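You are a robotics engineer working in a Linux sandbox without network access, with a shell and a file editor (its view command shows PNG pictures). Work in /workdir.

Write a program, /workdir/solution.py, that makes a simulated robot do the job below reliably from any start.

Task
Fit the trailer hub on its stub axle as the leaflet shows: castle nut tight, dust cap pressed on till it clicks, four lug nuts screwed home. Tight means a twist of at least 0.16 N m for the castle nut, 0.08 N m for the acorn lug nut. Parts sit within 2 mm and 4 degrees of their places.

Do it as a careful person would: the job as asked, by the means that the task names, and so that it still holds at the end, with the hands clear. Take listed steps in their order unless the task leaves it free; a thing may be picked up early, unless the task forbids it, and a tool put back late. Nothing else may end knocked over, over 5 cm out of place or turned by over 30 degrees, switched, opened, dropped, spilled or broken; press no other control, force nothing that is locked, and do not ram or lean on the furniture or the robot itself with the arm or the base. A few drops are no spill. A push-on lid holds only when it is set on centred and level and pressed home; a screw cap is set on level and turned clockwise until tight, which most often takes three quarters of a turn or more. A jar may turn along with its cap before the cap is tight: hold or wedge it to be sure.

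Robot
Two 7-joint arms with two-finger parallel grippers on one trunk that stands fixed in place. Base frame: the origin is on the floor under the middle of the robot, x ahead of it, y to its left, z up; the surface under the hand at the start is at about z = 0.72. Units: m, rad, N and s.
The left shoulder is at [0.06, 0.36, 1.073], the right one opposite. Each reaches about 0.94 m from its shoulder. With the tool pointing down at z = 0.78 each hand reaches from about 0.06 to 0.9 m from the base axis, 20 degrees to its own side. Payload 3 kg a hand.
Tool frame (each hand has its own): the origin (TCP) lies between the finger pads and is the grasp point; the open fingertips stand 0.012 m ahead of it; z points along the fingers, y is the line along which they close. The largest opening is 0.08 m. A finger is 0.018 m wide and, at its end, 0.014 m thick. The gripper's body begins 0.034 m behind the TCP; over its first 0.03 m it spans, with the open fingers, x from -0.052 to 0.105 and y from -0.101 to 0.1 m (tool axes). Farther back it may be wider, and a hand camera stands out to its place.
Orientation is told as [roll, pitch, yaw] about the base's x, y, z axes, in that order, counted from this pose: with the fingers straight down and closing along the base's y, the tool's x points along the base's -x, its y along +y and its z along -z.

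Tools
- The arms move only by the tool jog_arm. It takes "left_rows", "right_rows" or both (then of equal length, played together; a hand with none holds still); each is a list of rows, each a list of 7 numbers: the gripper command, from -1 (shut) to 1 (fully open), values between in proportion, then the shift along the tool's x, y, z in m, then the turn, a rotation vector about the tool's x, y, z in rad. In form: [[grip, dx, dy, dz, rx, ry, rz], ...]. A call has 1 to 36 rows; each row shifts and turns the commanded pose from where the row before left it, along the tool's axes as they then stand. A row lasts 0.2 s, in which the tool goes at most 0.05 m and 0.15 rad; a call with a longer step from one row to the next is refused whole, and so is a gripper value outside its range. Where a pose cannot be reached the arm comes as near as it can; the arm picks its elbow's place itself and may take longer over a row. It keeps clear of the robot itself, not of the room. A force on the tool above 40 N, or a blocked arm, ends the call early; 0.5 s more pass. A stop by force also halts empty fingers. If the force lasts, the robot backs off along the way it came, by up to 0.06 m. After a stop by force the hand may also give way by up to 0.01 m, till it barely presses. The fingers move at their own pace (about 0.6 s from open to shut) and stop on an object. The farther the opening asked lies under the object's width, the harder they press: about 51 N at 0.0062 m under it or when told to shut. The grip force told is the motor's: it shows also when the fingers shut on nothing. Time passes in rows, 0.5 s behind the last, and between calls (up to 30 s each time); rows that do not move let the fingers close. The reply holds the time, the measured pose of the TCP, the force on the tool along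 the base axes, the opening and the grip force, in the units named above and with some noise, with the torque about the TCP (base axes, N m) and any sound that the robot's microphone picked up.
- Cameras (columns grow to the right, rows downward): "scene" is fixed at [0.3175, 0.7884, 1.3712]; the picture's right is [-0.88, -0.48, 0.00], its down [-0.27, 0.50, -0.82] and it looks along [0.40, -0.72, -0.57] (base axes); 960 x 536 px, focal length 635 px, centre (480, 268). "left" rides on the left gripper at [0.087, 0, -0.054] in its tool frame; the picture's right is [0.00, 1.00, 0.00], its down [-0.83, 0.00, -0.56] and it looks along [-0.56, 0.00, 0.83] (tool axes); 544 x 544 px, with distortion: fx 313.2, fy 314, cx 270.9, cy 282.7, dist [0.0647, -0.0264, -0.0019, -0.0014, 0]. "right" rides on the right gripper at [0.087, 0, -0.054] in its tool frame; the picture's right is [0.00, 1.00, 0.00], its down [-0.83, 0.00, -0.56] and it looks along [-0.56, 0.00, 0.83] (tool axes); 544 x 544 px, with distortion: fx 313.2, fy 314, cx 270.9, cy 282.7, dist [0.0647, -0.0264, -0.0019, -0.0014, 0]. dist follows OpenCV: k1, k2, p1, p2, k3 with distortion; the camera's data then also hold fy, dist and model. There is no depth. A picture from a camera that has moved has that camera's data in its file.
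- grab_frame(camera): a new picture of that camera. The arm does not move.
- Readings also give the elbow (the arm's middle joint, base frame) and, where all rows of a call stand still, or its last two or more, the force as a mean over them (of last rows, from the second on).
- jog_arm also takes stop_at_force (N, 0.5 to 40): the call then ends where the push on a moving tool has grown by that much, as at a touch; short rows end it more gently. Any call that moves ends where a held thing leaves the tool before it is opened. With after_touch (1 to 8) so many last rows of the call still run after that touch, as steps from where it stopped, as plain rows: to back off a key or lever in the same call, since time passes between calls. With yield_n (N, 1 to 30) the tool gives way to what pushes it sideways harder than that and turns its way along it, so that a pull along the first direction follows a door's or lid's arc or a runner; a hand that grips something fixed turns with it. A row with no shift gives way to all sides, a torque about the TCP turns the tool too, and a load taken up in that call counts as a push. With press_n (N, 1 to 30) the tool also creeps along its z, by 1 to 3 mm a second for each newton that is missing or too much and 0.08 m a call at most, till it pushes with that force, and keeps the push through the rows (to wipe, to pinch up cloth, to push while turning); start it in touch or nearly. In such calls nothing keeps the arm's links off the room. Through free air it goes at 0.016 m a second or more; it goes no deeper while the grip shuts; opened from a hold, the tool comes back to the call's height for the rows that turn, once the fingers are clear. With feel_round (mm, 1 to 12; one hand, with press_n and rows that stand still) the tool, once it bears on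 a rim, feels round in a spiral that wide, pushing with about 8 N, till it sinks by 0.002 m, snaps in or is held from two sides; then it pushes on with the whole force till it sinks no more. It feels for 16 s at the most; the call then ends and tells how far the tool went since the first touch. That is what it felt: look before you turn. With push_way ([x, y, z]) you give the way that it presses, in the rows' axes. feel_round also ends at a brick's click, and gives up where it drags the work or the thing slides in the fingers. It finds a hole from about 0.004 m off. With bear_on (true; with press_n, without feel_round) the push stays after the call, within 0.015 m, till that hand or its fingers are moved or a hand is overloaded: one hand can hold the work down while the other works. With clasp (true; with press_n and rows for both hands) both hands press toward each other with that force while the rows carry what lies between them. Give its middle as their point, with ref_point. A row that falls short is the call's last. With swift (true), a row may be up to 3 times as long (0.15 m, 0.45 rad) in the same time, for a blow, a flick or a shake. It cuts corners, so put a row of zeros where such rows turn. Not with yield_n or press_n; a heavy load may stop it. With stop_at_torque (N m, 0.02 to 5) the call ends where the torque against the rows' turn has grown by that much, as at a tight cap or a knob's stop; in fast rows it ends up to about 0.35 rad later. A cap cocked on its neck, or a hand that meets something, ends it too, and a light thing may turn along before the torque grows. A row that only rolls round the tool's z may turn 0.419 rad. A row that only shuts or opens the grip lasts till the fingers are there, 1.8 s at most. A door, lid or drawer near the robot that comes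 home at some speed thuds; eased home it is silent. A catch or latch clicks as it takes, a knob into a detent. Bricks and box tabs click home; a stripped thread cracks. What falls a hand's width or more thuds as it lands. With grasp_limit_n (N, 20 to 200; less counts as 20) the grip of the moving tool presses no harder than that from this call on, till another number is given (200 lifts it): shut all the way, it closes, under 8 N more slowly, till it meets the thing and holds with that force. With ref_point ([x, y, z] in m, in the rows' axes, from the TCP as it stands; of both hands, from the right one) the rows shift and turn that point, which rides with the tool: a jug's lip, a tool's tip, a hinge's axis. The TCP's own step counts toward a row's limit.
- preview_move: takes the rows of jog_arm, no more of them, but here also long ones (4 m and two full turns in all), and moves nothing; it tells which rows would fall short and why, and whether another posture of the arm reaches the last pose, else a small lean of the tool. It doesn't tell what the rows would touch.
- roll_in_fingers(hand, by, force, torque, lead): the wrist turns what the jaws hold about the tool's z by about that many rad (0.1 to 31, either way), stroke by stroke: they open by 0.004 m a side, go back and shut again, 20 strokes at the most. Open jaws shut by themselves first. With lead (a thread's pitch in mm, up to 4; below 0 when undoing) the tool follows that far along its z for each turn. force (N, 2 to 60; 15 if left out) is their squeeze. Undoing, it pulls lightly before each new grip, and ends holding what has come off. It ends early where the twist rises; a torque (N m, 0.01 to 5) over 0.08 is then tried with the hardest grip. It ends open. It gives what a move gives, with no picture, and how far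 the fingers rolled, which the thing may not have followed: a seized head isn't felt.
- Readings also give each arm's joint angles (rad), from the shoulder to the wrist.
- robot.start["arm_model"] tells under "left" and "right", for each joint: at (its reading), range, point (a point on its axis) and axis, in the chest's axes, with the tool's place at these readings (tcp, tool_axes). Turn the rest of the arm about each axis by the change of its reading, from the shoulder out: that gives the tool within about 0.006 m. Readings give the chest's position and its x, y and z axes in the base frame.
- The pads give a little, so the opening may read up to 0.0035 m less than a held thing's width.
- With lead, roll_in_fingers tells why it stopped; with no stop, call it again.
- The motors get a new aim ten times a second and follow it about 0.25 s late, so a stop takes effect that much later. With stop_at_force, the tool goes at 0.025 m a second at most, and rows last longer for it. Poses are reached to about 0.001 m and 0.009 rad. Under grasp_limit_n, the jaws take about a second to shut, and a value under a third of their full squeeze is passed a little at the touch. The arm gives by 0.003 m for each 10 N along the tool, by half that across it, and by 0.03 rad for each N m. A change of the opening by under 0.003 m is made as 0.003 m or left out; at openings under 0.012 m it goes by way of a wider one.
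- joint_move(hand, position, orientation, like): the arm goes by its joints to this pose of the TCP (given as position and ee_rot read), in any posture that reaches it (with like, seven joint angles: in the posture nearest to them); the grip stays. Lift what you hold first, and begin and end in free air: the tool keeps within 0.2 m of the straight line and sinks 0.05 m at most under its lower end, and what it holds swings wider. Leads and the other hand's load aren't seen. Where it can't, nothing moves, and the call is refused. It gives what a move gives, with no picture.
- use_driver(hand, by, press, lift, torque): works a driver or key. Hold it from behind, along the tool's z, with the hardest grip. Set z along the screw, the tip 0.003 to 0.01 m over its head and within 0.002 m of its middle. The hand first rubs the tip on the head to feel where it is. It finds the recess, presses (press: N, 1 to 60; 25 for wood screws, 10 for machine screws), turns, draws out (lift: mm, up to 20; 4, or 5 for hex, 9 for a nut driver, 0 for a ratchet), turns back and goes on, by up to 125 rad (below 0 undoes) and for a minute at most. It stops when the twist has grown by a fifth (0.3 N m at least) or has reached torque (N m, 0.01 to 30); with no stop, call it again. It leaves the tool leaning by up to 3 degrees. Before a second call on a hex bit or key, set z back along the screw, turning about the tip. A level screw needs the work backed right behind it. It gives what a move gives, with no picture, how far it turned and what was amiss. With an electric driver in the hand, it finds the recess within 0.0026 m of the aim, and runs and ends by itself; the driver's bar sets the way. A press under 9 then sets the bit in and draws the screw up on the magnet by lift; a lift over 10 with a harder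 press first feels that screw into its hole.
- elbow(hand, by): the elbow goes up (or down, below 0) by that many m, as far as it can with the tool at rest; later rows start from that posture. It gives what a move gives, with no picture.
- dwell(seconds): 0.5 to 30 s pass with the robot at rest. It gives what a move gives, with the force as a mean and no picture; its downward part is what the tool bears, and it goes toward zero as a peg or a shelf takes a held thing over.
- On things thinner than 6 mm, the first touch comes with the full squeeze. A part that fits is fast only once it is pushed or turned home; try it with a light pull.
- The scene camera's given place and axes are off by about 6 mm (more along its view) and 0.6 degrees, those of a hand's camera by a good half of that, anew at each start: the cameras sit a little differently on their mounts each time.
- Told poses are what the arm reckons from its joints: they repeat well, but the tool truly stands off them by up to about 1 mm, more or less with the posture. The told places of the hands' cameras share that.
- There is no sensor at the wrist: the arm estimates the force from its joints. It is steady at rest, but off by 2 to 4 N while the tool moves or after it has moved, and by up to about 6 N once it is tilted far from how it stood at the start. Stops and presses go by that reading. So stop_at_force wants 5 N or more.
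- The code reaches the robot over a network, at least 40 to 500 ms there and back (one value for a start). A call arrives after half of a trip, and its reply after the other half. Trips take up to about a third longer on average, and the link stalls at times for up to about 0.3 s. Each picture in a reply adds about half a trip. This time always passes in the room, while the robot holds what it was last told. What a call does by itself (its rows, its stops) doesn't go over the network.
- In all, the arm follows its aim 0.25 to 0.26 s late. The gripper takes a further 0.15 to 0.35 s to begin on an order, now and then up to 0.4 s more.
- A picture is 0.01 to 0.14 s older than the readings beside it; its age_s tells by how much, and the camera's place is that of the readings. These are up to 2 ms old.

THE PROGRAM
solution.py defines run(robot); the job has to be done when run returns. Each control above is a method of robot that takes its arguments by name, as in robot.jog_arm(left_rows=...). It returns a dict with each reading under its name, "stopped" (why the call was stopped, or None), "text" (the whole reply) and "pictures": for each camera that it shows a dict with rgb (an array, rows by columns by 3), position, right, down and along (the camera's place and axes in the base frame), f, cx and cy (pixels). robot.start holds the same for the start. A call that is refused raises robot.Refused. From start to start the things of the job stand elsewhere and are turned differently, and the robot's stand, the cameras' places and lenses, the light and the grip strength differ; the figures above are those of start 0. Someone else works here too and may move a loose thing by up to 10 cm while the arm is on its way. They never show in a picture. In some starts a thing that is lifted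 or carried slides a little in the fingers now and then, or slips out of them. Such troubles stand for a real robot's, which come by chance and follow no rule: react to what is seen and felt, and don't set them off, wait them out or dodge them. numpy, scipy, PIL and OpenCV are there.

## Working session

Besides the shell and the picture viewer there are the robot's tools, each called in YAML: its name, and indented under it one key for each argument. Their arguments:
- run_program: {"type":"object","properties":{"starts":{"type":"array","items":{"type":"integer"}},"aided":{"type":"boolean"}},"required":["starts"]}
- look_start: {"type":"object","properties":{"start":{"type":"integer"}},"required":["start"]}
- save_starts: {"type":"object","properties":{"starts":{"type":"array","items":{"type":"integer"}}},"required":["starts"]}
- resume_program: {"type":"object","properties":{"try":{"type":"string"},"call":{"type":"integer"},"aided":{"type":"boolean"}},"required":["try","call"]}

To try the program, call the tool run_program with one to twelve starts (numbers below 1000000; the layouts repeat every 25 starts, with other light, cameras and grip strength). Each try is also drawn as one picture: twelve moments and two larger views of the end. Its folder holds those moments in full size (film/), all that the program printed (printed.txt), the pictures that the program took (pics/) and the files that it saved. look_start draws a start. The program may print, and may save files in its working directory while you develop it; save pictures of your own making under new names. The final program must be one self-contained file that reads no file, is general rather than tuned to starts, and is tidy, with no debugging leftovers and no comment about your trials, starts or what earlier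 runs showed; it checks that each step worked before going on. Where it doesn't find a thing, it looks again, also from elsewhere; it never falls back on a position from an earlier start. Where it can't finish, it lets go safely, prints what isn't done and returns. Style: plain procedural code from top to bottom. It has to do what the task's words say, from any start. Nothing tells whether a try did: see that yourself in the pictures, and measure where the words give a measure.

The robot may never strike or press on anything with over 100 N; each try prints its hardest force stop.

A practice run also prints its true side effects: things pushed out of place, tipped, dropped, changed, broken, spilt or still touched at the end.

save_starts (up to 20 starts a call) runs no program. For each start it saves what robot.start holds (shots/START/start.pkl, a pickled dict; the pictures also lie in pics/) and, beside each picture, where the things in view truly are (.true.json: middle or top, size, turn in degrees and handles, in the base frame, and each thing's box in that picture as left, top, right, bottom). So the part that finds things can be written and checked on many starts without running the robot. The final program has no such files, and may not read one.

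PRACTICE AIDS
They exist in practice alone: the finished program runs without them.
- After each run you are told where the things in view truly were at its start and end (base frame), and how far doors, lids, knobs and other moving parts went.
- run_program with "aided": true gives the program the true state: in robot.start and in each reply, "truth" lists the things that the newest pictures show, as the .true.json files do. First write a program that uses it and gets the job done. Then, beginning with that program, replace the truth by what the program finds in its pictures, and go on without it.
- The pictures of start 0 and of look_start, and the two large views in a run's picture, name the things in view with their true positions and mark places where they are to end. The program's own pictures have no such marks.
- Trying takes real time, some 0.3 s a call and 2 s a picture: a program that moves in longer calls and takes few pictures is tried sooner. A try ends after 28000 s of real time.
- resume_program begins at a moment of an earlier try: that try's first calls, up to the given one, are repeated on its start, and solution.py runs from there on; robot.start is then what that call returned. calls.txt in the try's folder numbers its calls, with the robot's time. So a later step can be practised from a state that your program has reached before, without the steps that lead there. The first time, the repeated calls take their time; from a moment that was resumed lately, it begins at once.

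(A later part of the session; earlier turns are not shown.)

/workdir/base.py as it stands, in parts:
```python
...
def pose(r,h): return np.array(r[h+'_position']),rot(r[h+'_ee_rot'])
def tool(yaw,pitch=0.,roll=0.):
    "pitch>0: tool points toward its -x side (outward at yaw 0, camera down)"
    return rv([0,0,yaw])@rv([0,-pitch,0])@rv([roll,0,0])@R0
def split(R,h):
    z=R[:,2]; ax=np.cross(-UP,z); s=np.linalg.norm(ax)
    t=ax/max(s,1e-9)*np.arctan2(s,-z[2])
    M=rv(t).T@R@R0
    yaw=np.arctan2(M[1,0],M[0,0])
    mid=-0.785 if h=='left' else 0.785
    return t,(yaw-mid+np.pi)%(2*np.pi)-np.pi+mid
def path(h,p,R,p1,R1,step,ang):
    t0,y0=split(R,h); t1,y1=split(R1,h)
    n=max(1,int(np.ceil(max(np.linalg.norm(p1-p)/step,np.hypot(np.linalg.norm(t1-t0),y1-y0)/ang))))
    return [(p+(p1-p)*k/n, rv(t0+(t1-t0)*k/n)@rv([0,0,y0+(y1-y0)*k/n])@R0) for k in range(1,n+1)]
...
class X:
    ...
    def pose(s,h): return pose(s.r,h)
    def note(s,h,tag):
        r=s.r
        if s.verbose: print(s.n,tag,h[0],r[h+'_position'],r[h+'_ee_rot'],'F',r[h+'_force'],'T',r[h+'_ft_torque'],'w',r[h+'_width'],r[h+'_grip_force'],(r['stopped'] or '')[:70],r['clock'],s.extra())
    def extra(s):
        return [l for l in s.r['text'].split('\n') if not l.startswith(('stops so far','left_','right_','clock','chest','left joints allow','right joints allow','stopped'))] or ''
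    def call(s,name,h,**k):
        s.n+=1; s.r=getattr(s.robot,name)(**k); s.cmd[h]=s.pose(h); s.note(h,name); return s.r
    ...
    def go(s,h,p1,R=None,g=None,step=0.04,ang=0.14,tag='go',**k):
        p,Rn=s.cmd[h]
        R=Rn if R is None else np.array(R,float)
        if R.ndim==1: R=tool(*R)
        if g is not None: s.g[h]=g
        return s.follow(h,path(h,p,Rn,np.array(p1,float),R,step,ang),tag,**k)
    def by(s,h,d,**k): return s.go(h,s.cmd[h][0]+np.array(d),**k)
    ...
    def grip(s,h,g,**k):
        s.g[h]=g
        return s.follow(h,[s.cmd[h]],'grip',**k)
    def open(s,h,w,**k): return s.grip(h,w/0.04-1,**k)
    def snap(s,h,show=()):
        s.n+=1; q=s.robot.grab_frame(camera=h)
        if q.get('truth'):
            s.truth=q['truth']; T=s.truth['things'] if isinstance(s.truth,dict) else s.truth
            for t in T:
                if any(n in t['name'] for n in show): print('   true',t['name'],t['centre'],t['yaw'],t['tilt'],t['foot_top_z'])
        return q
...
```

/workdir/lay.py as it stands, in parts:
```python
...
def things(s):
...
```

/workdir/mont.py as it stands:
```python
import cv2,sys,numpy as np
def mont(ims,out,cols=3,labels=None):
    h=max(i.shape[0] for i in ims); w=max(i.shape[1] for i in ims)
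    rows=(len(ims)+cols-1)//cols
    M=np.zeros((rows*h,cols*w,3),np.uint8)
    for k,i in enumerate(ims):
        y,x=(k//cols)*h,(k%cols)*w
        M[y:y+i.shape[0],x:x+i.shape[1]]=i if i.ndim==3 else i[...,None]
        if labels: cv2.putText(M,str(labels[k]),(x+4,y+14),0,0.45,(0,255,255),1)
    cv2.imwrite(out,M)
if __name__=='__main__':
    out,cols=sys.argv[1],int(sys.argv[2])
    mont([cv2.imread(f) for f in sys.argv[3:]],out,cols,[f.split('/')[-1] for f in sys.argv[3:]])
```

```bash
cd /workdir; cat > solution.py <<'E'
import sys
sys.path.insert(0,'/workdir')
from base import *
def run(robot):
    t0=time.time()
    x=X(robot); h='left'; x.verbose=False
    D=np.radians
    def true(name,near):
        T=x.truth['things'] if isinstance(x.truth,dict) else x.truth
        return min([t for t in T if name in t['name']],key=lambda t:np.linalg.norm(np.array(t['centre'])-near))
    q=np.array([0.661,0.181,0.742]) if true('seal',0)['centre'][1]>0.3 else np.array([0.655,0.106,0.742])
    x.go('right',[0.45,-0.45,1.05],[0,0,0])
    for (al,up,f) in ((45,0.0055,40),(45,0.0045,20),(35,0.0055,40),(45,0.0045,70)):
        t=true('lug',q); a=D(t['yaw']-90); a=(a+4)%(2*np.pi)-4; d=np.array([np.cos(a),np.sin(a),0])
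        c=np.array([*t['centre'][:2],0.7425]); p=c+0.002*d+[0,0,up]; R=tool(a,-D(al))
        x.go(h,p+[-0.03,0,0.12],R,g=0); x.go(h,p+[0,0,0.02]); x.go(h,p-[0,0,0.003],step=0.005,stop_at_force=6); print('touch',x.pose(h)[0][2],x.r['left_joint angles'])
        x.go(h,x.pose(h)[0]+[0,0,up-0.004])
        x.grip(h,-1,grasp_limit_n=f); x.note(h,'grip'); pg=x.pose(h)[0]
        def rep(tag):
            x.snap(h); t=true('lug',x.pose(h)[0]); pm,Rm=x.pose(h)
            print(tag,x.r['left_width'],x.r['left_grip_force'],'in hand',Rm.T@(t['centre']-pm),t['yaw'],t['tilt'],x.r['stopped'],x.extra())
        rep('grip'); x.by(h,[0,0,0.02],step=0.02); rep('lift')
        x.call('dwell',h,seconds=5); rep('wait')
        x.by(h,[-0.05,0,0.02]); x.by(h,[0.05,0,-0.02]); rep('moved')
        if x.r['left_width']>0.01: x.go(h,pg+[0,0,0.001],R,step=0.01)
        x.open(h,0.04); x.by(h,[0,0,0.03]); x.snap(h)
    print('real',time.time()-t0)
E
```

```text
(no output)
```

run_program:
  starts: [0,2]
  aided: true

```text
start 0: the program ran to its end; ended at 113 s after 68 calls; force stops 0; side effects: none; picture: runs/011_start0/film.png
truly, at the start (base frame, m): grease seal middle [0.66, 0.335, 0.743], turned -90.0 degrees; taper bearing middle [0.66, 0.415, 0.747], turned -90.0 degrees; taper bearing middle [0.66, 0.005, 0.747], turned -90.0 degrees; alloy trailer hub middle [0.767, 0.431, 0.77], turned 88.0 degrees; spindle washer middle [0.66, -0.075, 0.741], turned -90.0 degrees; castle nut middle [0.754, -0.161, 0.739], turned -112.0 degrees; dust cap middle [0.833, -0.142, 0.75], turned 135.0 degrees; acorn lug nut middle [0.874, 0.171, 0.742], turned 5.0 degrees; acorn lug nut middle [0.746, -0.083, 0.742], turned -153.0 degrees; acorn lug nut middle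 [0.661, 0.181, 0.742], turned -85.0 degrees; acorn lug nut middle [0.643, 0.076, 0.742], turned 53.0 degrees; stub axle middle [0.765, 0.17, 0.795], turned -90.0 degrees; trailer hub board middle [0.755, 0.17, 0.734], turned -90.0 degrees
truly, at the end (base frame, m): grease seal middle [0.66, 0.335, 0.743], turned -90.0 degrees; taper bearing middle [0.66, 0.415, 0.747], turned -90.0 degrees; taper bearing middle [0.66, 0.005, 0.747], turned -90.0 degrees; alloy trailer hub middle [0.767, 0.431, 0.77], turned 88.0 degrees; spindle washer middle [0.66, -0.075, 0.741], turned -90.0 degrees; castle nut middle [0.754, -0.161, 0.739], turned -112.0 degrees; dust cap middle [0.833, -0.142, 0.75], turned 135.0 degrees; acorn lug nut middle [0.874, 0.171, 0.742], turned 5.0 degrees; acorn lug nut middle [0.746, -0.083, 0.742], turned -153.0 degrees; acorn lug nut middle [0.62, 0.245, 0.742], turned -122.0 degrees; acorn lug nut middle [0.643, 0.076, 0.742], turned 53.0 degrees; stub axle middle [0.765, 0.17, 0.795], turned -90.0 degrees; trailer hub board middle [0.755, 0.17, 0.734], turned -90.0 degrees
touch 0.7469 [0.243, 0.742, 0.044, 1.922, -2.358, 0.389, -0.51]
grip 0.0 0.1 in hand [-0.0294 -0.0671 -0.021 ] -122.0 90 None 
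lift 0.0 0.1 in hand [-0.0432 -0.0671 -0.0062] -122.0 90 None 
wait 0.0 0.1 in hand [-0.0434 -0.0674 -0.0059] -122.0 90 None 
moved 0.0 0.0 in hand [-0.043  -0.0667 -0.006 ] -122.0 90 None 
touch 0.7468 [-0.984, 1.232, 0.932, 2.042, -2.704, 0.279, -1.703]
grip 0.0238 20.4 in hand [-0.0007  0.0001  0.0047] -122.0 90 None 
lift 0.0238 19.9 in hand [-0.0011 -0.0004  0.005 ] -122.0 90 None 
wait 0.0238 19.4 in hand [-0.0017 -0.0001  0.0043] -122.0 90 None 
moved 0.0238 20.0 in hand [-0.0009 -0.0006  0.0046] -122.0 90 None 
touch 0.7473 [-0.78, 1.023, 0.761, 2.014, -2.328, 0.171, -1.827]
grip 0.0234 37.2 in hand [-0.0028  0.0001  0.0067] -122.0 90 None 
lift 0.0234 36.8 in hand [-0.0029 -0.0001  0.0067] -122.0 90 None 
wait 0.0234 37.0 in hand [-0.0028 -0.0002  0.0067] -122.0 90 None 
moved 0.0234 37.0 in hand [-0.0031  0.0007  0.0068] -122.0 90 None 
touch 0.7469 [-1.005, 1.251, 0.942, 2.049, -2.663, 0.293, -1.77]
grip 0.0231 51.4 in hand [-0.0013 -0.      0.0058] -122.0 90 None 
lift 0.0231 50.6 in hand [-0.0019 -0.0001  0.0058] -122.0 90 None 
wait 0.0231 51.1 in hand [-0.0019 -0.0001  0.0056] -122.0 90 None 
moved 0.0231 50.9 in hand [-0.0016  0.0004  0.0054] -122.0 90 None 
real 122.14506030082703

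start 2: the program ran to its end; ended at 100 s after 69 calls; force stops 0; side effects: none; picture: runs/011_start2/film.png
truly, at the start (base frame, m): grease seal middle [0.66, 0.235, 0.743], turned -90.0 degrees; taper bearing middle [0.66, 0.315, 0.747], turned -90.0 degrees; taper bearing middle [0.66, -0.095, 0.747], turned -90.0 degrees; alloy trailer hub middle [0.853, 0.265, 0.77], turned -12.0 degrees; spindle washer middle [0.66, -0.175, 0.741], turned -90.0 degrees; castle nut middle [0.579, -0.071, 0.737], turned -167.0 degrees; dust cap middle [0.738, -0.241, 0.75], turned 178.0 degrees; acorn lug nut middle [0.574, 0.174, 0.733], turned -130.0 degrees; acorn lug nut middle [0.655, 0.106, 0.742], turned -85.0 degrees; acorn lug nut middle [0.615, -0.229, 0.742], turned -71.0 degrees; acorn lug nut middle [0.758, -0.31, 0.731], turned -116.0 degrees; stub axle middle [0.765, 0.07, 0.795], turned -90.0 degrees; trailer hub board middle [0.755, 0.07, 0.734], turned -90.0 degrees
truly, at the end (base frame, m): grease seal middle [0.66, 0.235, 0.743], turned -90.0 degrees; taper bearing middle [0.66, 0.315, 0.747], turned -90.0 degrees; taper bearing middle [0.66, -0.095, 0.747], turned -90.0 degrees; alloy trailer hub middle [0.853, 0.265, 0.77], turned -12.0 degrees; spindle washer middle [0.66, -0.175, 0.741], turned -90.0 degrees; castle nut middle [0.579, -0.071, 0.736], turned -167.0 degrees; dust cap middle [0.738, -0.241, 0.75], turned 178.0 degrees; acorn lug nut middle [0.655, 0.108, 0.742], turned -85.0 degrees; acorn lug nut middle [0.615, -0.229, 0.742], turned -71.0 degrees; acorn lug nut middle [0.758, -0.31, 0.731], turned -116.0 degrees; stub axle middle [0.765, 0.07, 0.795], turned -90.0 degrees; trailer hub board middle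 [0.755, 0.07, 0.734], turned -90.0 degrees; trailer hub leaflet middle [1.076, 0.057, 0.853], turned -96.0 degrees
touch 0.7462 [0.426, 0.778, -0.023, 1.861, -2.128, 0.394, -0.606]
grip 0.0235 37.0 in hand [-0.0022  0.      0.0043] -85.0 90 None 
lift 0.0235 36.6 in hand [-0.0032  0.0001  0.0046] -85.0 90 None 
wait 0.0235 36.6 in hand [-0.0027  0.0002  0.0052] -85.0 90 None 
moved 0.0235 36.7 in hand [-0.0021 -0.      0.0051] -85.0 90 None 
touch 0.7461 [0.417, 0.778, -0.012, 1.861, -2.122, 0.4, -0.607]
grip 0.0238 16.6 in hand [-0.0019 -0.0002  0.004 ] -85.0 90 None 
lift 0.0238 17.3 in hand [-0.0011  0.0003  0.0035] -85.0 90 None 
wait 0.0238 16.1 in hand [-0.0013  0.0003  0.0035] -85.0 90 None 
moved 0.0238 16.6 in hand [-0.0022 -0.0001  0.004 ] -85.0 90 None 
touch 0.7465 [0.41, 0.787, -0.068, 1.841, -1.754, 0.213, -0.986]
grip 0.0233 36.8 in hand [-0.0022 -0.0001  0.005 ] -85.0 90 None 
lift 0.0233 36.5 in hand [-0.0021 -0.0005  0.0054] -85.0 90 None 
wait 0.0233 36.2 in hand [-0.0024 -0.0006  0.0054] -85.0 90 None 
moved 0.0233 36.9 in hand [-0.0025 -0.0002  0.0055] -85.0 90 None 
touch 0.7461 [0.452, 0.778, -0.052, 1.861, -2.136, 0.382, -0.578]
grip 0.0233 50.0 in hand [-0.0017 -0.0004  0.0041] -85.0 90 None 
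lift 0.0233 50.4 in hand [-0.002  -0.0001  0.005 ] -85.0 90 None 
wait 0.0233 50.3 in hand [-0.0021 -0.0002  0.005 ] -85.0 90 None 
moved 0.0233 50.2 in hand [-0.0023 -0.0004  0.0045] -85.0 90 None 
real 112.97470784187317
```

```bash
cd /workdir; for d in $(ls -d runs/* | tail -2); do cat $d/printed.txt | cut -c1-200; done
```

```text
touch 0.7469 [0.243, 0.742, 0.044, 1.922, -2.358, 0.389, -0.51]
grip 0.0 0.1 in hand [-0.0294 -0.0671 -0.021 ] -122.0 90 None 
lift 0.0 0.1 in hand [-0.0432 -0.0671 -0.0062] -122.0 90 None 
wait 0.0 0.1 in hand [-0.0434 -0.0674 -0.0059] -122.0 90 None 
moved 0.0 0.0 in hand [-0.043  -0.0667 -0.006 ] -122.0 90 None 
touch 0.7468 [-0.984, 1.232, 0.932, 2.042, -2.704, 0.279, -1.703]
grip 0.0238 20.4 in hand [-0.0007  0.0001  0.0047] -122.0 90 None 
lift 0.0238 19.9 in hand [-0.0011 -0.0004  0.005 ] -122.0 90 None 
wait 0.0238 19.4 in hand [-0.0017 -0.0001  0.0043] -122.0 90 None 
moved 0.0238 20.0 in hand [-0.0009 -0.0006  0.0046] -122.0 90 None 
touch 0.7473 [-0.78, 1.023, 0.761, 2.014, -2.328, 0.171, -1.827]
grip 0.0234 37.2 in hand [-0.0028  0.0001  0.0067] -122.0 90 None 
lift 0.0234 36.8 in hand [-0.0029 -0.0001  0.0067] -122.0 90 None 
wait 0.0234 37.0 in hand [-0.0028 -0.0002  0.0067] -122.0 90 None 
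moved 0.0234 37.0 in hand [-0.0031  0.0007  0.0068] -122.0 90 None 
touch 0.7469 [-1.005, 1.251, 0.942, 2.049, -2.663, 0.293, -1.77]
grip 0.0231 51.4 in hand [-0.0013 -0.      0.0058] -122.0 90 None 
lift 0.0231 50.6 in hand [-0.0019 -0.0001  0.0058] -122.0 90 None 
wait 0.0231 51.1 in hand [-0.0019 -0.0001  0.0056] -122.0 90 None 
moved 0.0231 50.9 in hand [-0.0016  0.0004  0.0054] -122.0 90 None 
real 122.14506030082703
touch 0.7462 [0.426, 0.778, -0.023, 1.861, -2.128, 0.394, -0.606]
grip 0.0235 37.0 in hand [-0.0022  0.      0.0043] -85.0 90 None 
lift 0.0235 36.6 in hand [-0.0032  0.0001  0.0046] -85.0 90 None 
wait 0.0235 36.6 in hand [-0.0027  0.0002  0.0052] -85.0 90 None 
moved 0.0235 36.7 in hand [-0.0021 -0.      0.0051] -85.0 90 None 
touch 0.7461 [0.417, 0.778, -0.012, 1.861, -2.122, 0.4, -0.607]
grip 0.0238 16.6 in hand [-0.0019 -0.0002  0.004 ] -85.0 90 None 
lift 0.0238 17.3 in hand [-0.0011  0.0003  0.0035] -85.0 90 None 
wait 0.0238 16.1 in hand [-0.0013  0.0003  0.0035] -85.0 90 None 
moved 0.0238 16.6 in hand [-0.0022 -0.0001  0.004 ] -85.0 90 None 
touch 0.7465 [0.41, 0.787, -0.068, 1.841, -1.754, 0.213, -0.986]
grip 0.0233 36.8 in hand [-0.0022 -0.0001  0.005 ] -85.0 90 None 
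lift 0.0233 36.5 in hand [-0.0021 -0.0005  0.0054] -85.0 90 None 
wait 0.0233 36.2 in hand [-0.0024 -0.0006  0.0054] -85.0 90 None 
moved 0.0233 36.9 in hand [-0.0025 -0.0002  0.0055] -85.0 90 None 
touch 0.7461 [0.452, 0.778, -0.052, 1.861, -2.136, 0.382, -0.578]
grip 0.0233 50.0 in hand [-0.0017 -0.0004  0.0041] -85.0 90 None 
lift 0.0233 50.4 in hand [-0.002  -0.0001  0.005 ] -85.0 90 None 
wait 0.0233 50.3 in hand [-0.0021 -0.0002  0.005 ] -85.0 90 None 
moved 0.0233 50.2 in hand [-0.0023 -0.0004  0.0045] -85.0 90 None 
real 112.97470784187317
```

```bash
cd /workdir; ls; cat base.py; cat geo.py; cat solution.py
```

```text
__pycache__
base.py
corr30.pkl
geo.py
lay.py
mont.py
pics
runs
sheet.py
shots
solution.py
start0
t1.py
t2.py
v
import numpy as np, time, pickle, os, sys
from scipy.spatial.transform import Rotation as Rot
np.set_printoptions(precision=4,suppress=True,linewidth=200)
R0=np.diag([-1.,1,-1]); UP=np.array([0,0,1.])
def rot(rpy): return Rot.from_euler('xyz',rpy).as_matrix()@R0
def rv(v): return Rot.from_rotvec(v).as_matrix()
def pose(r,h): return np.array(r[h+'_position']),rot(r[h+'_ee_rot'])
def tool(yaw,pitch=0.,roll=0.):
    "pitch>0: tool points toward its -x side (outward at yaw 0, camera down)"
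    return rv([0,0,yaw])@rv([0,-pitch,0])@rv([roll,0,0])@R0
def split(R,h):
    z=R[:,2]; ax=np.cross(-UP,z); s=np.linalg.norm(ax)
    t=ax/max(s,1e-9)*np.arctan2(s,-z[2])
    M=rv(t).T@R@R0
    yaw=np.arctan2(M[1,0],M[0,0])
    mid=-0.785 if h=='left' else 0.785
    return t,(yaw-mid+np.pi)%(2*np.pi)-np.pi+mid
def path(h,p,R,p1,R1,step,ang):
    t0,y0=split(R,h); t1,y1=split(R1,h)
    n=max(1,int(np.ceil(max(np.linalg.norm(p1-p)/step,np.hypot(np.linalg.norm(t1-t0),y1-y0)/ang))))
    return [(p+(p1-p)*k/n, rv(t0+(t1-t0)*k/n)@rv([0,0,y0+(y1-y0)*k/n])@R0) for k in range(1,n+1)]
CAM=np.array([0.087,0,-0.054]); CAX=np.array([-0.5631,0,0.8264])
class X:
    def __init__(s,robot):
        s.robot=robot; s.r=robot.start; s.verbose=True; s.n=0
        s.cmd={h:pose(s.r,h) for h in('left','right')}
        s.g={h:(1 if s.r[h+'_grip_force']<5 and s.r[h+'_width']>0.075 else -1 if s.r[h+'_grip_force']>5 else s.r[h+'_width']/0.04-1) for h in s.cmd}
        s.truth=s.r.get('truth')
    def pose(s,h): return pose(s.r,h)
    def note(s,h,tag):
        r=s.r
        if s.verbose: print(s.n,tag,h[0],r[h+'_position'],r[h+'_ee_rot'],'F',r[h+'_force'],'T',r[h+'_ft_torque'],'w',r[h+'_width'],r[h+'_grip_force'],(r['stopped'] or '')[:70],r['clock'],s.extra())
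    def extra(s):
        return [l for l in s.r['text'].split('\n') if not l.startswith(('stops so far','left_','right_','clock','chest','left joints allow','right joints allow','stopped'))] or ''
    def call(s,name,h,**k):
        s.n+=1; s.r=getattr(s.robot,name)(**k); s.cmd[h]=s.pose(h); s.note(h,name); return s.r
    def follow(s,h,poses,tag='go',grips=None,**k):
        for i in range(0,len(poses),36):
            p,R=s.cmd[h]; rows=[]
            for j,(p1,R1) in enumerate(poses[i:i+36]):
                rows.append([float(v) for v in [s.g[h] if grips is None else grips[i+j],*(R.T@(p1-p)),*Rot.from_matrix(R.T@R1).as_rotvec()]]); p,R=p1,R1
            s.n+=1; s.r=s.robot.jog_arm(**{h+'_rows':rows},**k)
            pm,Rm=s.pose(h)
            bad=s.r['stopped'] or 'out of reach' in s.r['text']
            s.cmd[h]=(pm,Rm) if bad or 'press_n' in k or 'yield_n' in k else (p,R)
            if bad: break
        s.note(h,tag); return s.r
    def go(s,h,p1,R=None,g=None,step=0.04,ang=0.14,tag='go',**k):
        p,Rn=s.cmd[h]
        R=Rn if R is None else np.array(R,float)
        if R.ndim==1: R=tool(*R)
        if g is not None: s.g[h]=g
        return s.follow(h,path(h,p,Rn,np.array(p1,float),R,step,ang),tag,**k)
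    def by(s,h,d,**k): return s.go(h,s.cmd[h][0]+np.array(d),**k)
    def settle(s,h,p1,R=None,tol=0.0005):
        for i in range(3):
            e=np.array(p1)-s.pose(h)[0]
            if np.linalg.norm(e)<tol: break
            s.go(h,s.cmd[h][0]+e*0.8,tag='settle')
    def grip(s,h,g,**k):
        s.g[h]=g
        return s.follow(h,[s.cmd[h]],'grip',**k)
    def open(s,h,w,**k): return s.grip(h,w/0.04-1,**k)
    def snap(s,h,show=()):
        s.n+=1; q=s.robot.grab_frame(camera=h)
        if q.get('truth'):
            s.truth=q['truth']; T=s.truth['things'] if isinstance(s.truth,dict) else s.truth
            for t in T:
                if any(n in t['name'] for n in show): print('   true',t['name'],t['centre'],t['yaw'],t['tilt'],t['foot_top_z'])
        return q
    def look(s,h,target,dist,yaw,pitch=0.,roll=0.,safe=None,**k):
        R=tool(yaw,pitch,roll); p=np.array(target)-R@(CAM+dist*CAX)
        if safe:
            q=s.cmd[h][0]
            if q[2]<safe: s.go(h,[q[0],q[1],safe])
            s.go(h,[p[0],p[1],max(safe,p[2])],R)
        s.go(h,p,R); return s.snap(h,**k)
import numpy as np, cv2, json, glob
from scipy.spatial.transform import Rotation as Rot
from scipy.optimize import least_squares
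np.set_printoptions(precision=4,suppress=True,linewidth=200)
def load(f):
    j=json.load(open(f[:-4]+'.json')); j={k:(np.array(v) if isinstance(v,list) else v) for k,v in j.items()}
    j['rgb']=cv2.imread(f)[...,::-1].copy(); j['name']=f.split('/')[-1][:-4]; return j
def camera(pic,corr=np.zeros(6)):
    R=np.array([pic['right'],pic['down'],pic['along']]).T
    R=Rot.from_matrix(R).as_matrix()
    return pic['position']+R@corr[:3], R@Rot.from_rotvec(corr[3:]).as_matrix()
def project(pic,P,corr=np.zeros(6)):
    c,R=camera(pic,corr); Q=(np.asarray(P)-c)@R
    x,y=Q[...,0]/Q[...,2],Q[...,1]/Q[...,2]; r2=x*x+y*y
    k1,k2,p1,p2,_=pic['dist']; k=1+k1*r2+k2*r2*r2
    return np.stack([pic['cx']+pic['f']*(x*k+2*p1*x*y+p2*(r2+2*x*x)),pic['cy']+pic['fy']*(y*k+p1*(r2+2*y*y)+2*p2*x*y)],-1)
def warp(pic,o,ex,ey,nx,ny,corr=np.zeros(6)):
    P=np.array(o)+np.arange(nx)[None,:,None]*np.array(ex)+np.arange(ny)[:,None,None]*np.array(ey)
    uv=project(pic,P,corr).astype(np.float32)
    return cv2.remap(pic['rgb'],uv[...,0],uv[...,1],cv2.INTER_CUBIC)
def side(pic,base,corr,rr=0.03,z0=0,z1=0.06,s=0.0001,grid=0.005):
    c,_=camera(pic,corr); d=c-base; d[2]=0; d/=np.linalg.norm(d); ex=np.cross([0,0,1],d)
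    nx,ny=int(2*rr/s),int((z1-z0)/s)
    w=warp(pic,base-ex*rr+[0,0,z1],ex*s,[0,0,-s],nx,ny,corr)
    w=(255*(w/255.)**0.75).astype(np.uint8)[...,::-1].copy(); o=w.copy()
    for r in np.arange(-round(rr/grid),round(rr/grid)+1)*grid:
        x=int(round((r+rr)/s)); cv2.line(o,(x,0),(x,ny),(0,255,0),1); cv2.putText(w,'%d'%round(r*1000),(x,ny-4),0,0.35,(0,0,255))
    for z in np.arange(np.ceil(z0/grid),z1/grid)*grid:
        y=int(round((z1-z)/s)); cv2.line(o,(0,y),(nx,y),(0,255,0),1); cv2.putText(w,'%d'%round(z*1000),(0,y),0,0.35,(0,0,255))
    return cv2.addWeighted(w,0.75,o,0.25,0)
def top(pic,c,corr,rr=0.03,s=0.0001,yaw=0,grid=0.005):
    n=int(2*rr/s); ex=np.array([np.cos(yaw),np.sin(yaw),0]); ey=np.array([np.sin(yaw),-np.cos(yaw),0])
    w=warp(pic,np.array(c)-ex*rr-ey*rr,ex*s,ey*s,n,n,corr)
    w=(255*(w/255.)**0.75).astype(np.uint8)[...,::-1].copy(); o=w.copy()
    for r in np.arange(-round(rr/grid),round(rr/grid)+1)*grid:
        x=int(round((r+rr)/s)); cv2.line(o,(x,0),(x,n),(0,255,0),1); cv2.line(o,(0,x),(n,x),(0,255,0),1)
        cv2.putText(w,'%d'%round(r*1000),(x,n-4),0,0.35,(0,0,255)); cv2.putText(w,'%d'%round(r*1000),(0,x),0,0.35,(0,0,255))
    return cv2.addWeighted(w,0.75,o,0.25,0)
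import sys
sys.path.insert(0,'/workdir')
from base import *
def run(robot):
    t0=time.time()
    x=X(robot); h='left'; x.verbose=False
    D=np.radians
    def true(name,near):
        T=x.truth['things'] if isinstance(x.truth,dict) else x.truth
        return min([t for t in T if name in t['name']],key=lambda t:np.linalg.norm(np.array(t['centre'])-near))
    q=np.array([0.661,0.181,0.742]) if true('seal',0)['centre'][1]>0.3 else np.array([0.655,0.106,0.742])
    x.go('right',[0.45,-0.45,1.05],[0,0,0])
    for (al,up,f) in ((45,0.0055,40),(45,0.0045,20),(35,0.0055,40),(45,0.0045,70)):
        t=true('lug',q); a=D(t['yaw']-90); a=(a+4)%(2*np.pi)-4; d=np.array([np.cos(a),np.sin(a),0])
        c=np.array([*t['centre'][:2],0.7425]); p=c+0.002*d+[0,0,up]; R=tool(a,-D(al))
        x.go(h,p+[-0.03,0,0.12],R,g=0); x.go(h,p+[0,0,0.02]); x.go(h,p-[0,0,0.003],step=0.005,stop_at_force=6); print('touch',x.pose(h)[0][2],x.r['left_joint angles'])
        x.go(h,x.pose(h)[0]+[0,0,up-0.004])
        x.grip(h,-1,grasp_limit_n=f); x.note(h,'grip'); pg=x.pose(h)[0]
        def rep(tag):
            x.snap(h); t=true('lug',x.pose(h)[0]); pm,Rm=x.pose(h)
            print(tag,x.r['left_width'],x.r['left_grip_force'],'in hand',Rm.T@(t['centre']-pm),t['yaw'],t['tilt'],x.r['stopped'],x.extra())
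        rep('grip'); x.by(h,[0,0,0.02],step=0.02); rep('lift')
        x.call('dwell',h,seconds=5); rep('wait')
        x.by(h,[-0.05,0,0.02]); x.by(h,[0.05,0,-0.02]); rep('moved')
        if x.r['left_width']>0.01: x.go(h,pg+[0,0,0.001],R,step=0.01)
        x.open(h,0.04); x.by(h,[0,0,0.03]); x.snap(h)
    print('real',time.time()-t0)
```

View /workdir/start0/pics/000_scene.png

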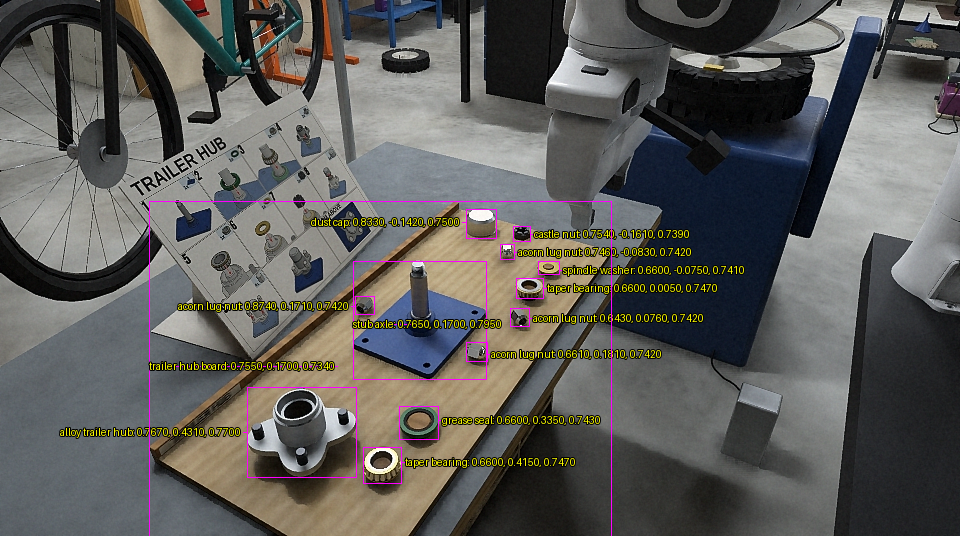

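```bash
cd /workdir; cat lay.py; cat sheet.py; ls runs; ls runs/009_start30 runs/009_start30/pics | head -80; tail -30 runs/009_start30/calls.txt; python - <<'E'
from lay import *
for s in range(25):
    T=things(s)
    ax=[t for t in T if 'axle' in t['name']][0]['centre']
    print(s,'ax',ax[:2],' '.join('%s(%d,%d,%d|%d,%d)'%(t['name'].split()[-2][:4] if 'nut' in t['name'] else t['name'].split()[-1][:3],*[round((t['centre'][i]-[ax[0],ax[1],0.732][i])*1000) for i in range(3)],t['yaw'],t['tilt']) for t in T if any(k in t['name'] for k in('nut','cap','alloy'))))
E
```

```text
import json,sys
def things(s):
    out=[]
    for ss in (s,s+25):
      for c in ('scene','left','right'):
        try: t=json.load(open(f'shots/{ss}/pics/000_{c}.true.json'))['things']
        except FileNotFoundError: continue
        for x in t:
            if not any(o['name']==x['name'] and sum(abs(a-b) for a,b in zip(o['centre'],x['centre']))<0.01 for o in out): out.append(x)
    return out
if __name__=='__main__':
  for s in range(25):
    T=things(s)
    print('==',s,len(T))
    print('   ', '; '.join(f"{x['name'].split()[-2][:4]}{x['name'].split()[-1][:3]} {x['centre'][0]:.3f},{x['centre'][1]:.3f},{x['centre'][2]:.3f} y{x['yaw']:.0f} t{x['tilt']}" for x in T if x['name'] not in('taper bearing','spindle washer','trailer hub board')))
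import sys,glob,cv2
from mont import mont
# sheet.py RUN COLS SIZE [slice or numbers] [crop x0,y0,x1,y1]
run=sys.argv[1]
if run=='last': run=sorted(glob.glob('runs/*'))[-1]
elif '/' not in run: run=glob.glob('runs/%03d_*'%int(run))[0]
fs=[f for f in sorted(glob.glob(run+'/pics/*.png'),key=lambda f:int(f.split('/')[-1].split('_')[0])) if '/000_' not in f]
if len(sys.argv)>4:
    a=sys.argv[4]
    if ':' in a: fs=eval('fs['+a+']')
    else: fs=[f for f in fs if int(f.split('/')[-1].split('_')[0]) in list(map(int,a.split(',')))]
sz=int(sys.argv[3]); ims=[]
for f in fs:
    i=cv2.imread(f)
    if len(sys.argv)>5: x0,y0,x1,y1=map(int,sys.argv[5].split(',')); i=i[y0:y1,x0:x1]
    ims.append(cv2.resize(i,(sz,int(sz*i.shape[0]/i.shape[1])),interpolation=cv2.INTER_AREA if sz<i.shape[1] else cv2.INTER_CUBIC))
mont(ims,'v/a.png',int(sys.argv[2]),[f.split('/')[-1][:-4] for f in fs]); print(len(fs))
003_start0
004_start0
005_start30
006_start30
007_start30
008_start30
009_start30
010_start30
011_start0
011_start2
runs/009_start30:
calls.txt
film
film.png
pics
printed.txt
solution.py

runs/009_start30/pics:
271_left.json
271_left.png
276_left.json
276_left.png
281_left.json
281_left.png
284_left.json
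284_left.png
288_left.json
288_left.png
293_left.json
293_left.png
295_left.json
295_left.png
226 360.6 s jog_arm
227 363.4 s jog_arm
228 364.8 s jog_arm
229 366.0 s jog_arm
230 367.5 s jog_arm
231 368.7 s jog_arm
232 368.8 s grab_frame
233 371.8 s jog_arm
234 373.4 s jog_arm
235 374.6 s jog_arm
236 375.6 s jog_arm
237 375.7 s grab_frame
238 381.3 s jog_arm
239 382.1 s jog_arm
240 383.6 s jog_arm
241 383.7 s grab_frame
242 385.0 s jog_arm
243 386.1 s jog_arm
244 386.2 s grab_frame
245 387.7 s jog_arm
246 389.6 s jog_arm
247 391.4 s jog_arm
248 391.5 s grab_frame
249 392.3 s jog_arm
250 393.1 s jog_arm
251 393.9 s jog_arm
252 394.7 s jog_arm
253 394.8 s grab_frame
254 397.6 s jog_arm
255 397.7 s grab_frame
0 ax [0.765, 0.17] hub(2,261,38|88,0) cast(-11,-331,7|-112,0) cap(68,-312,18|135,0) lug(109,1,10|5,90) lug(-19,-253,10|-153,90) lug(-104,11,10|-85,90) lug(-122,-94,10|53,90)Traceback (most recent call last):
  File "<stdin>", line 4, in <module>
IndexError: list index out of range
```

```bash
cd /workdir; python - <<'E'
from lay import *
for s in range(25):
    T=things(s)
    a=[t for t in T if 'board' in t['name']][0]['centre']; ax=[a[0]+0.01,a[1]]
    print(s,'ax %.3f %.3f'%tuple(ax),' '.join('%s(%d,%d,%d|%d,%s)'%(t['name'].split()[-2][:4] if 'nut' in t['name'] else t['name'].split()[-1][:3],*[round((t['centre'][i]-[ax[0],ax[1],0.732][i])*1000) for i in range(3)],t['yaw'],t['tilt']) for t in T if any(k in t['name'] for k in('nut','cap','alloy'))))
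E
cat shots/0/pics/000_scene.true.json | head -60; python sheet.py 3 4 400 ':12'
```

```text
0 ax 0.765 0.170 hub(2,261,38|88,0) cast(-11,-331,7|-112,0) cap(68,-312,18|135,0) lug(109,1,10|5,90) lug(-19,-253,10|-153,90) lug(-104,11,10|-85,90) lug(-122,-94,10|53,90)
{"time_s": 0.0, "things": [{"name": "grease seal", "centre": [0.66, 0.335, 0.743], "size": [0.05, 0.05, 0.006], "yaw": -90.0, "tilt": 0, "foot_top_z": [0.74, 0.746], "box": [399, 406, 438, 439]}, {"name": "taper bearing", "centre": [0.66, 0.415, 0.747], "size": [0.045, 0.045, 0.014], "yaw": -90.0, "tilt": 0, "foot_top_z": [0.74, 0.754], "box": [363, 447, 401, 483]}, {"name": "taper bearing", "centre": [0.66, 0.005, 0.747], "size": [0.045, 0.045, 0.014], "yaw": -90.0, "tilt": 180, "foot_top_z": [0.74, 0.754], "box": [516, 278, 543, 298]}, {"name": "alloy trailer hub", "centre": [0.767, 0.431, 0.77], "size": [0.101, 0.101, 0.076], "yaw": 88.0, "tilt": 0, "foot_top_z": [0.732, 0.808], "box": [247, 387, 356, 477]}, {"name": "spindle washer", "centre": [0.66, -0.075, 0.741], "size": [0.038, 0.036, 0.003], "yaw": -90.0, "tilt": 0, "foot_top_z": [0.74, 0.743], "box": [538, 261, 559, 274]}, {"name": "castle nut", "centre": [0.754, -0.161, 0.739], "size": [0.035, 0.03, 0.015], "yaw": -112.0, "tilt": 0, "foot_top_z": [0.732, 0.747], "box": [513, 226, 530, 241]}, {"name": "dust cap", "centre": [0.833, -0.142, 0.75], "size": [0.058, 0.058, 0.035], "yaw": 135.0, "tilt": 0, "foot_top_z": [0.732, 0.767], "box": [466, 209, 496, 238]}, {"name": "acorn lug nut", "centre": [0.874, 0.171, 0.742], "size": [0.024, 0.021, 0.028], "yaw": 5.0, "tilt": 90, "foot_top_z": [0.732, 0.753], "box": [355, 296, 374, 314]}, {"name": "acorn lug nut", "centre": [0.746, -0.083, 0.742], "size": [0.024, 0.021, 0.028], "yaw": -153.0, "tilt": 90, "foot_top_z":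 [0.732, 0.753], "box": [500, 244, 514, 259]}, {"name": "acorn lug nut", "centre": [0.661, 0.181, 0.742], "size": [0.024, 0.021, 0.028], "yaw": -85.0, "tilt": 90, "foot_top_z": [0.732, 0.753], "box": [466, 342, 487, 361]}, {"name": "acorn lug nut", "centre": [0.643, 0.076, 0.742], "size": [0.024, 0.021, 0.028], "yaw": 53.0, "tilt": 90, "foot_top_z": [0.732, 0.753], "box": [510, 308, 529, 326]}, {"name": "stub axle", "centre": [0.765, 0.17, 0.795], "size": [0.17, 0.14, 0.126], "yaw": -90.0, "tilt": 0, "foot_top_z": [0.732, 0.858], "box": [353, 261, 486, 379]}, {"name": "trailer hub board", "centre": [0.755, 0.17, 0.734], "size": [0.73, 0.34, 0.028], "yaw": -90.0, "tilt": 0, "foot_top_z": [0.72, 0.748], "box": [149, 201, 611, 536]}]}12Traceback (most recent call last):
  File "<stdin>", line 4, in <module>
IndexError: list index out of range
```

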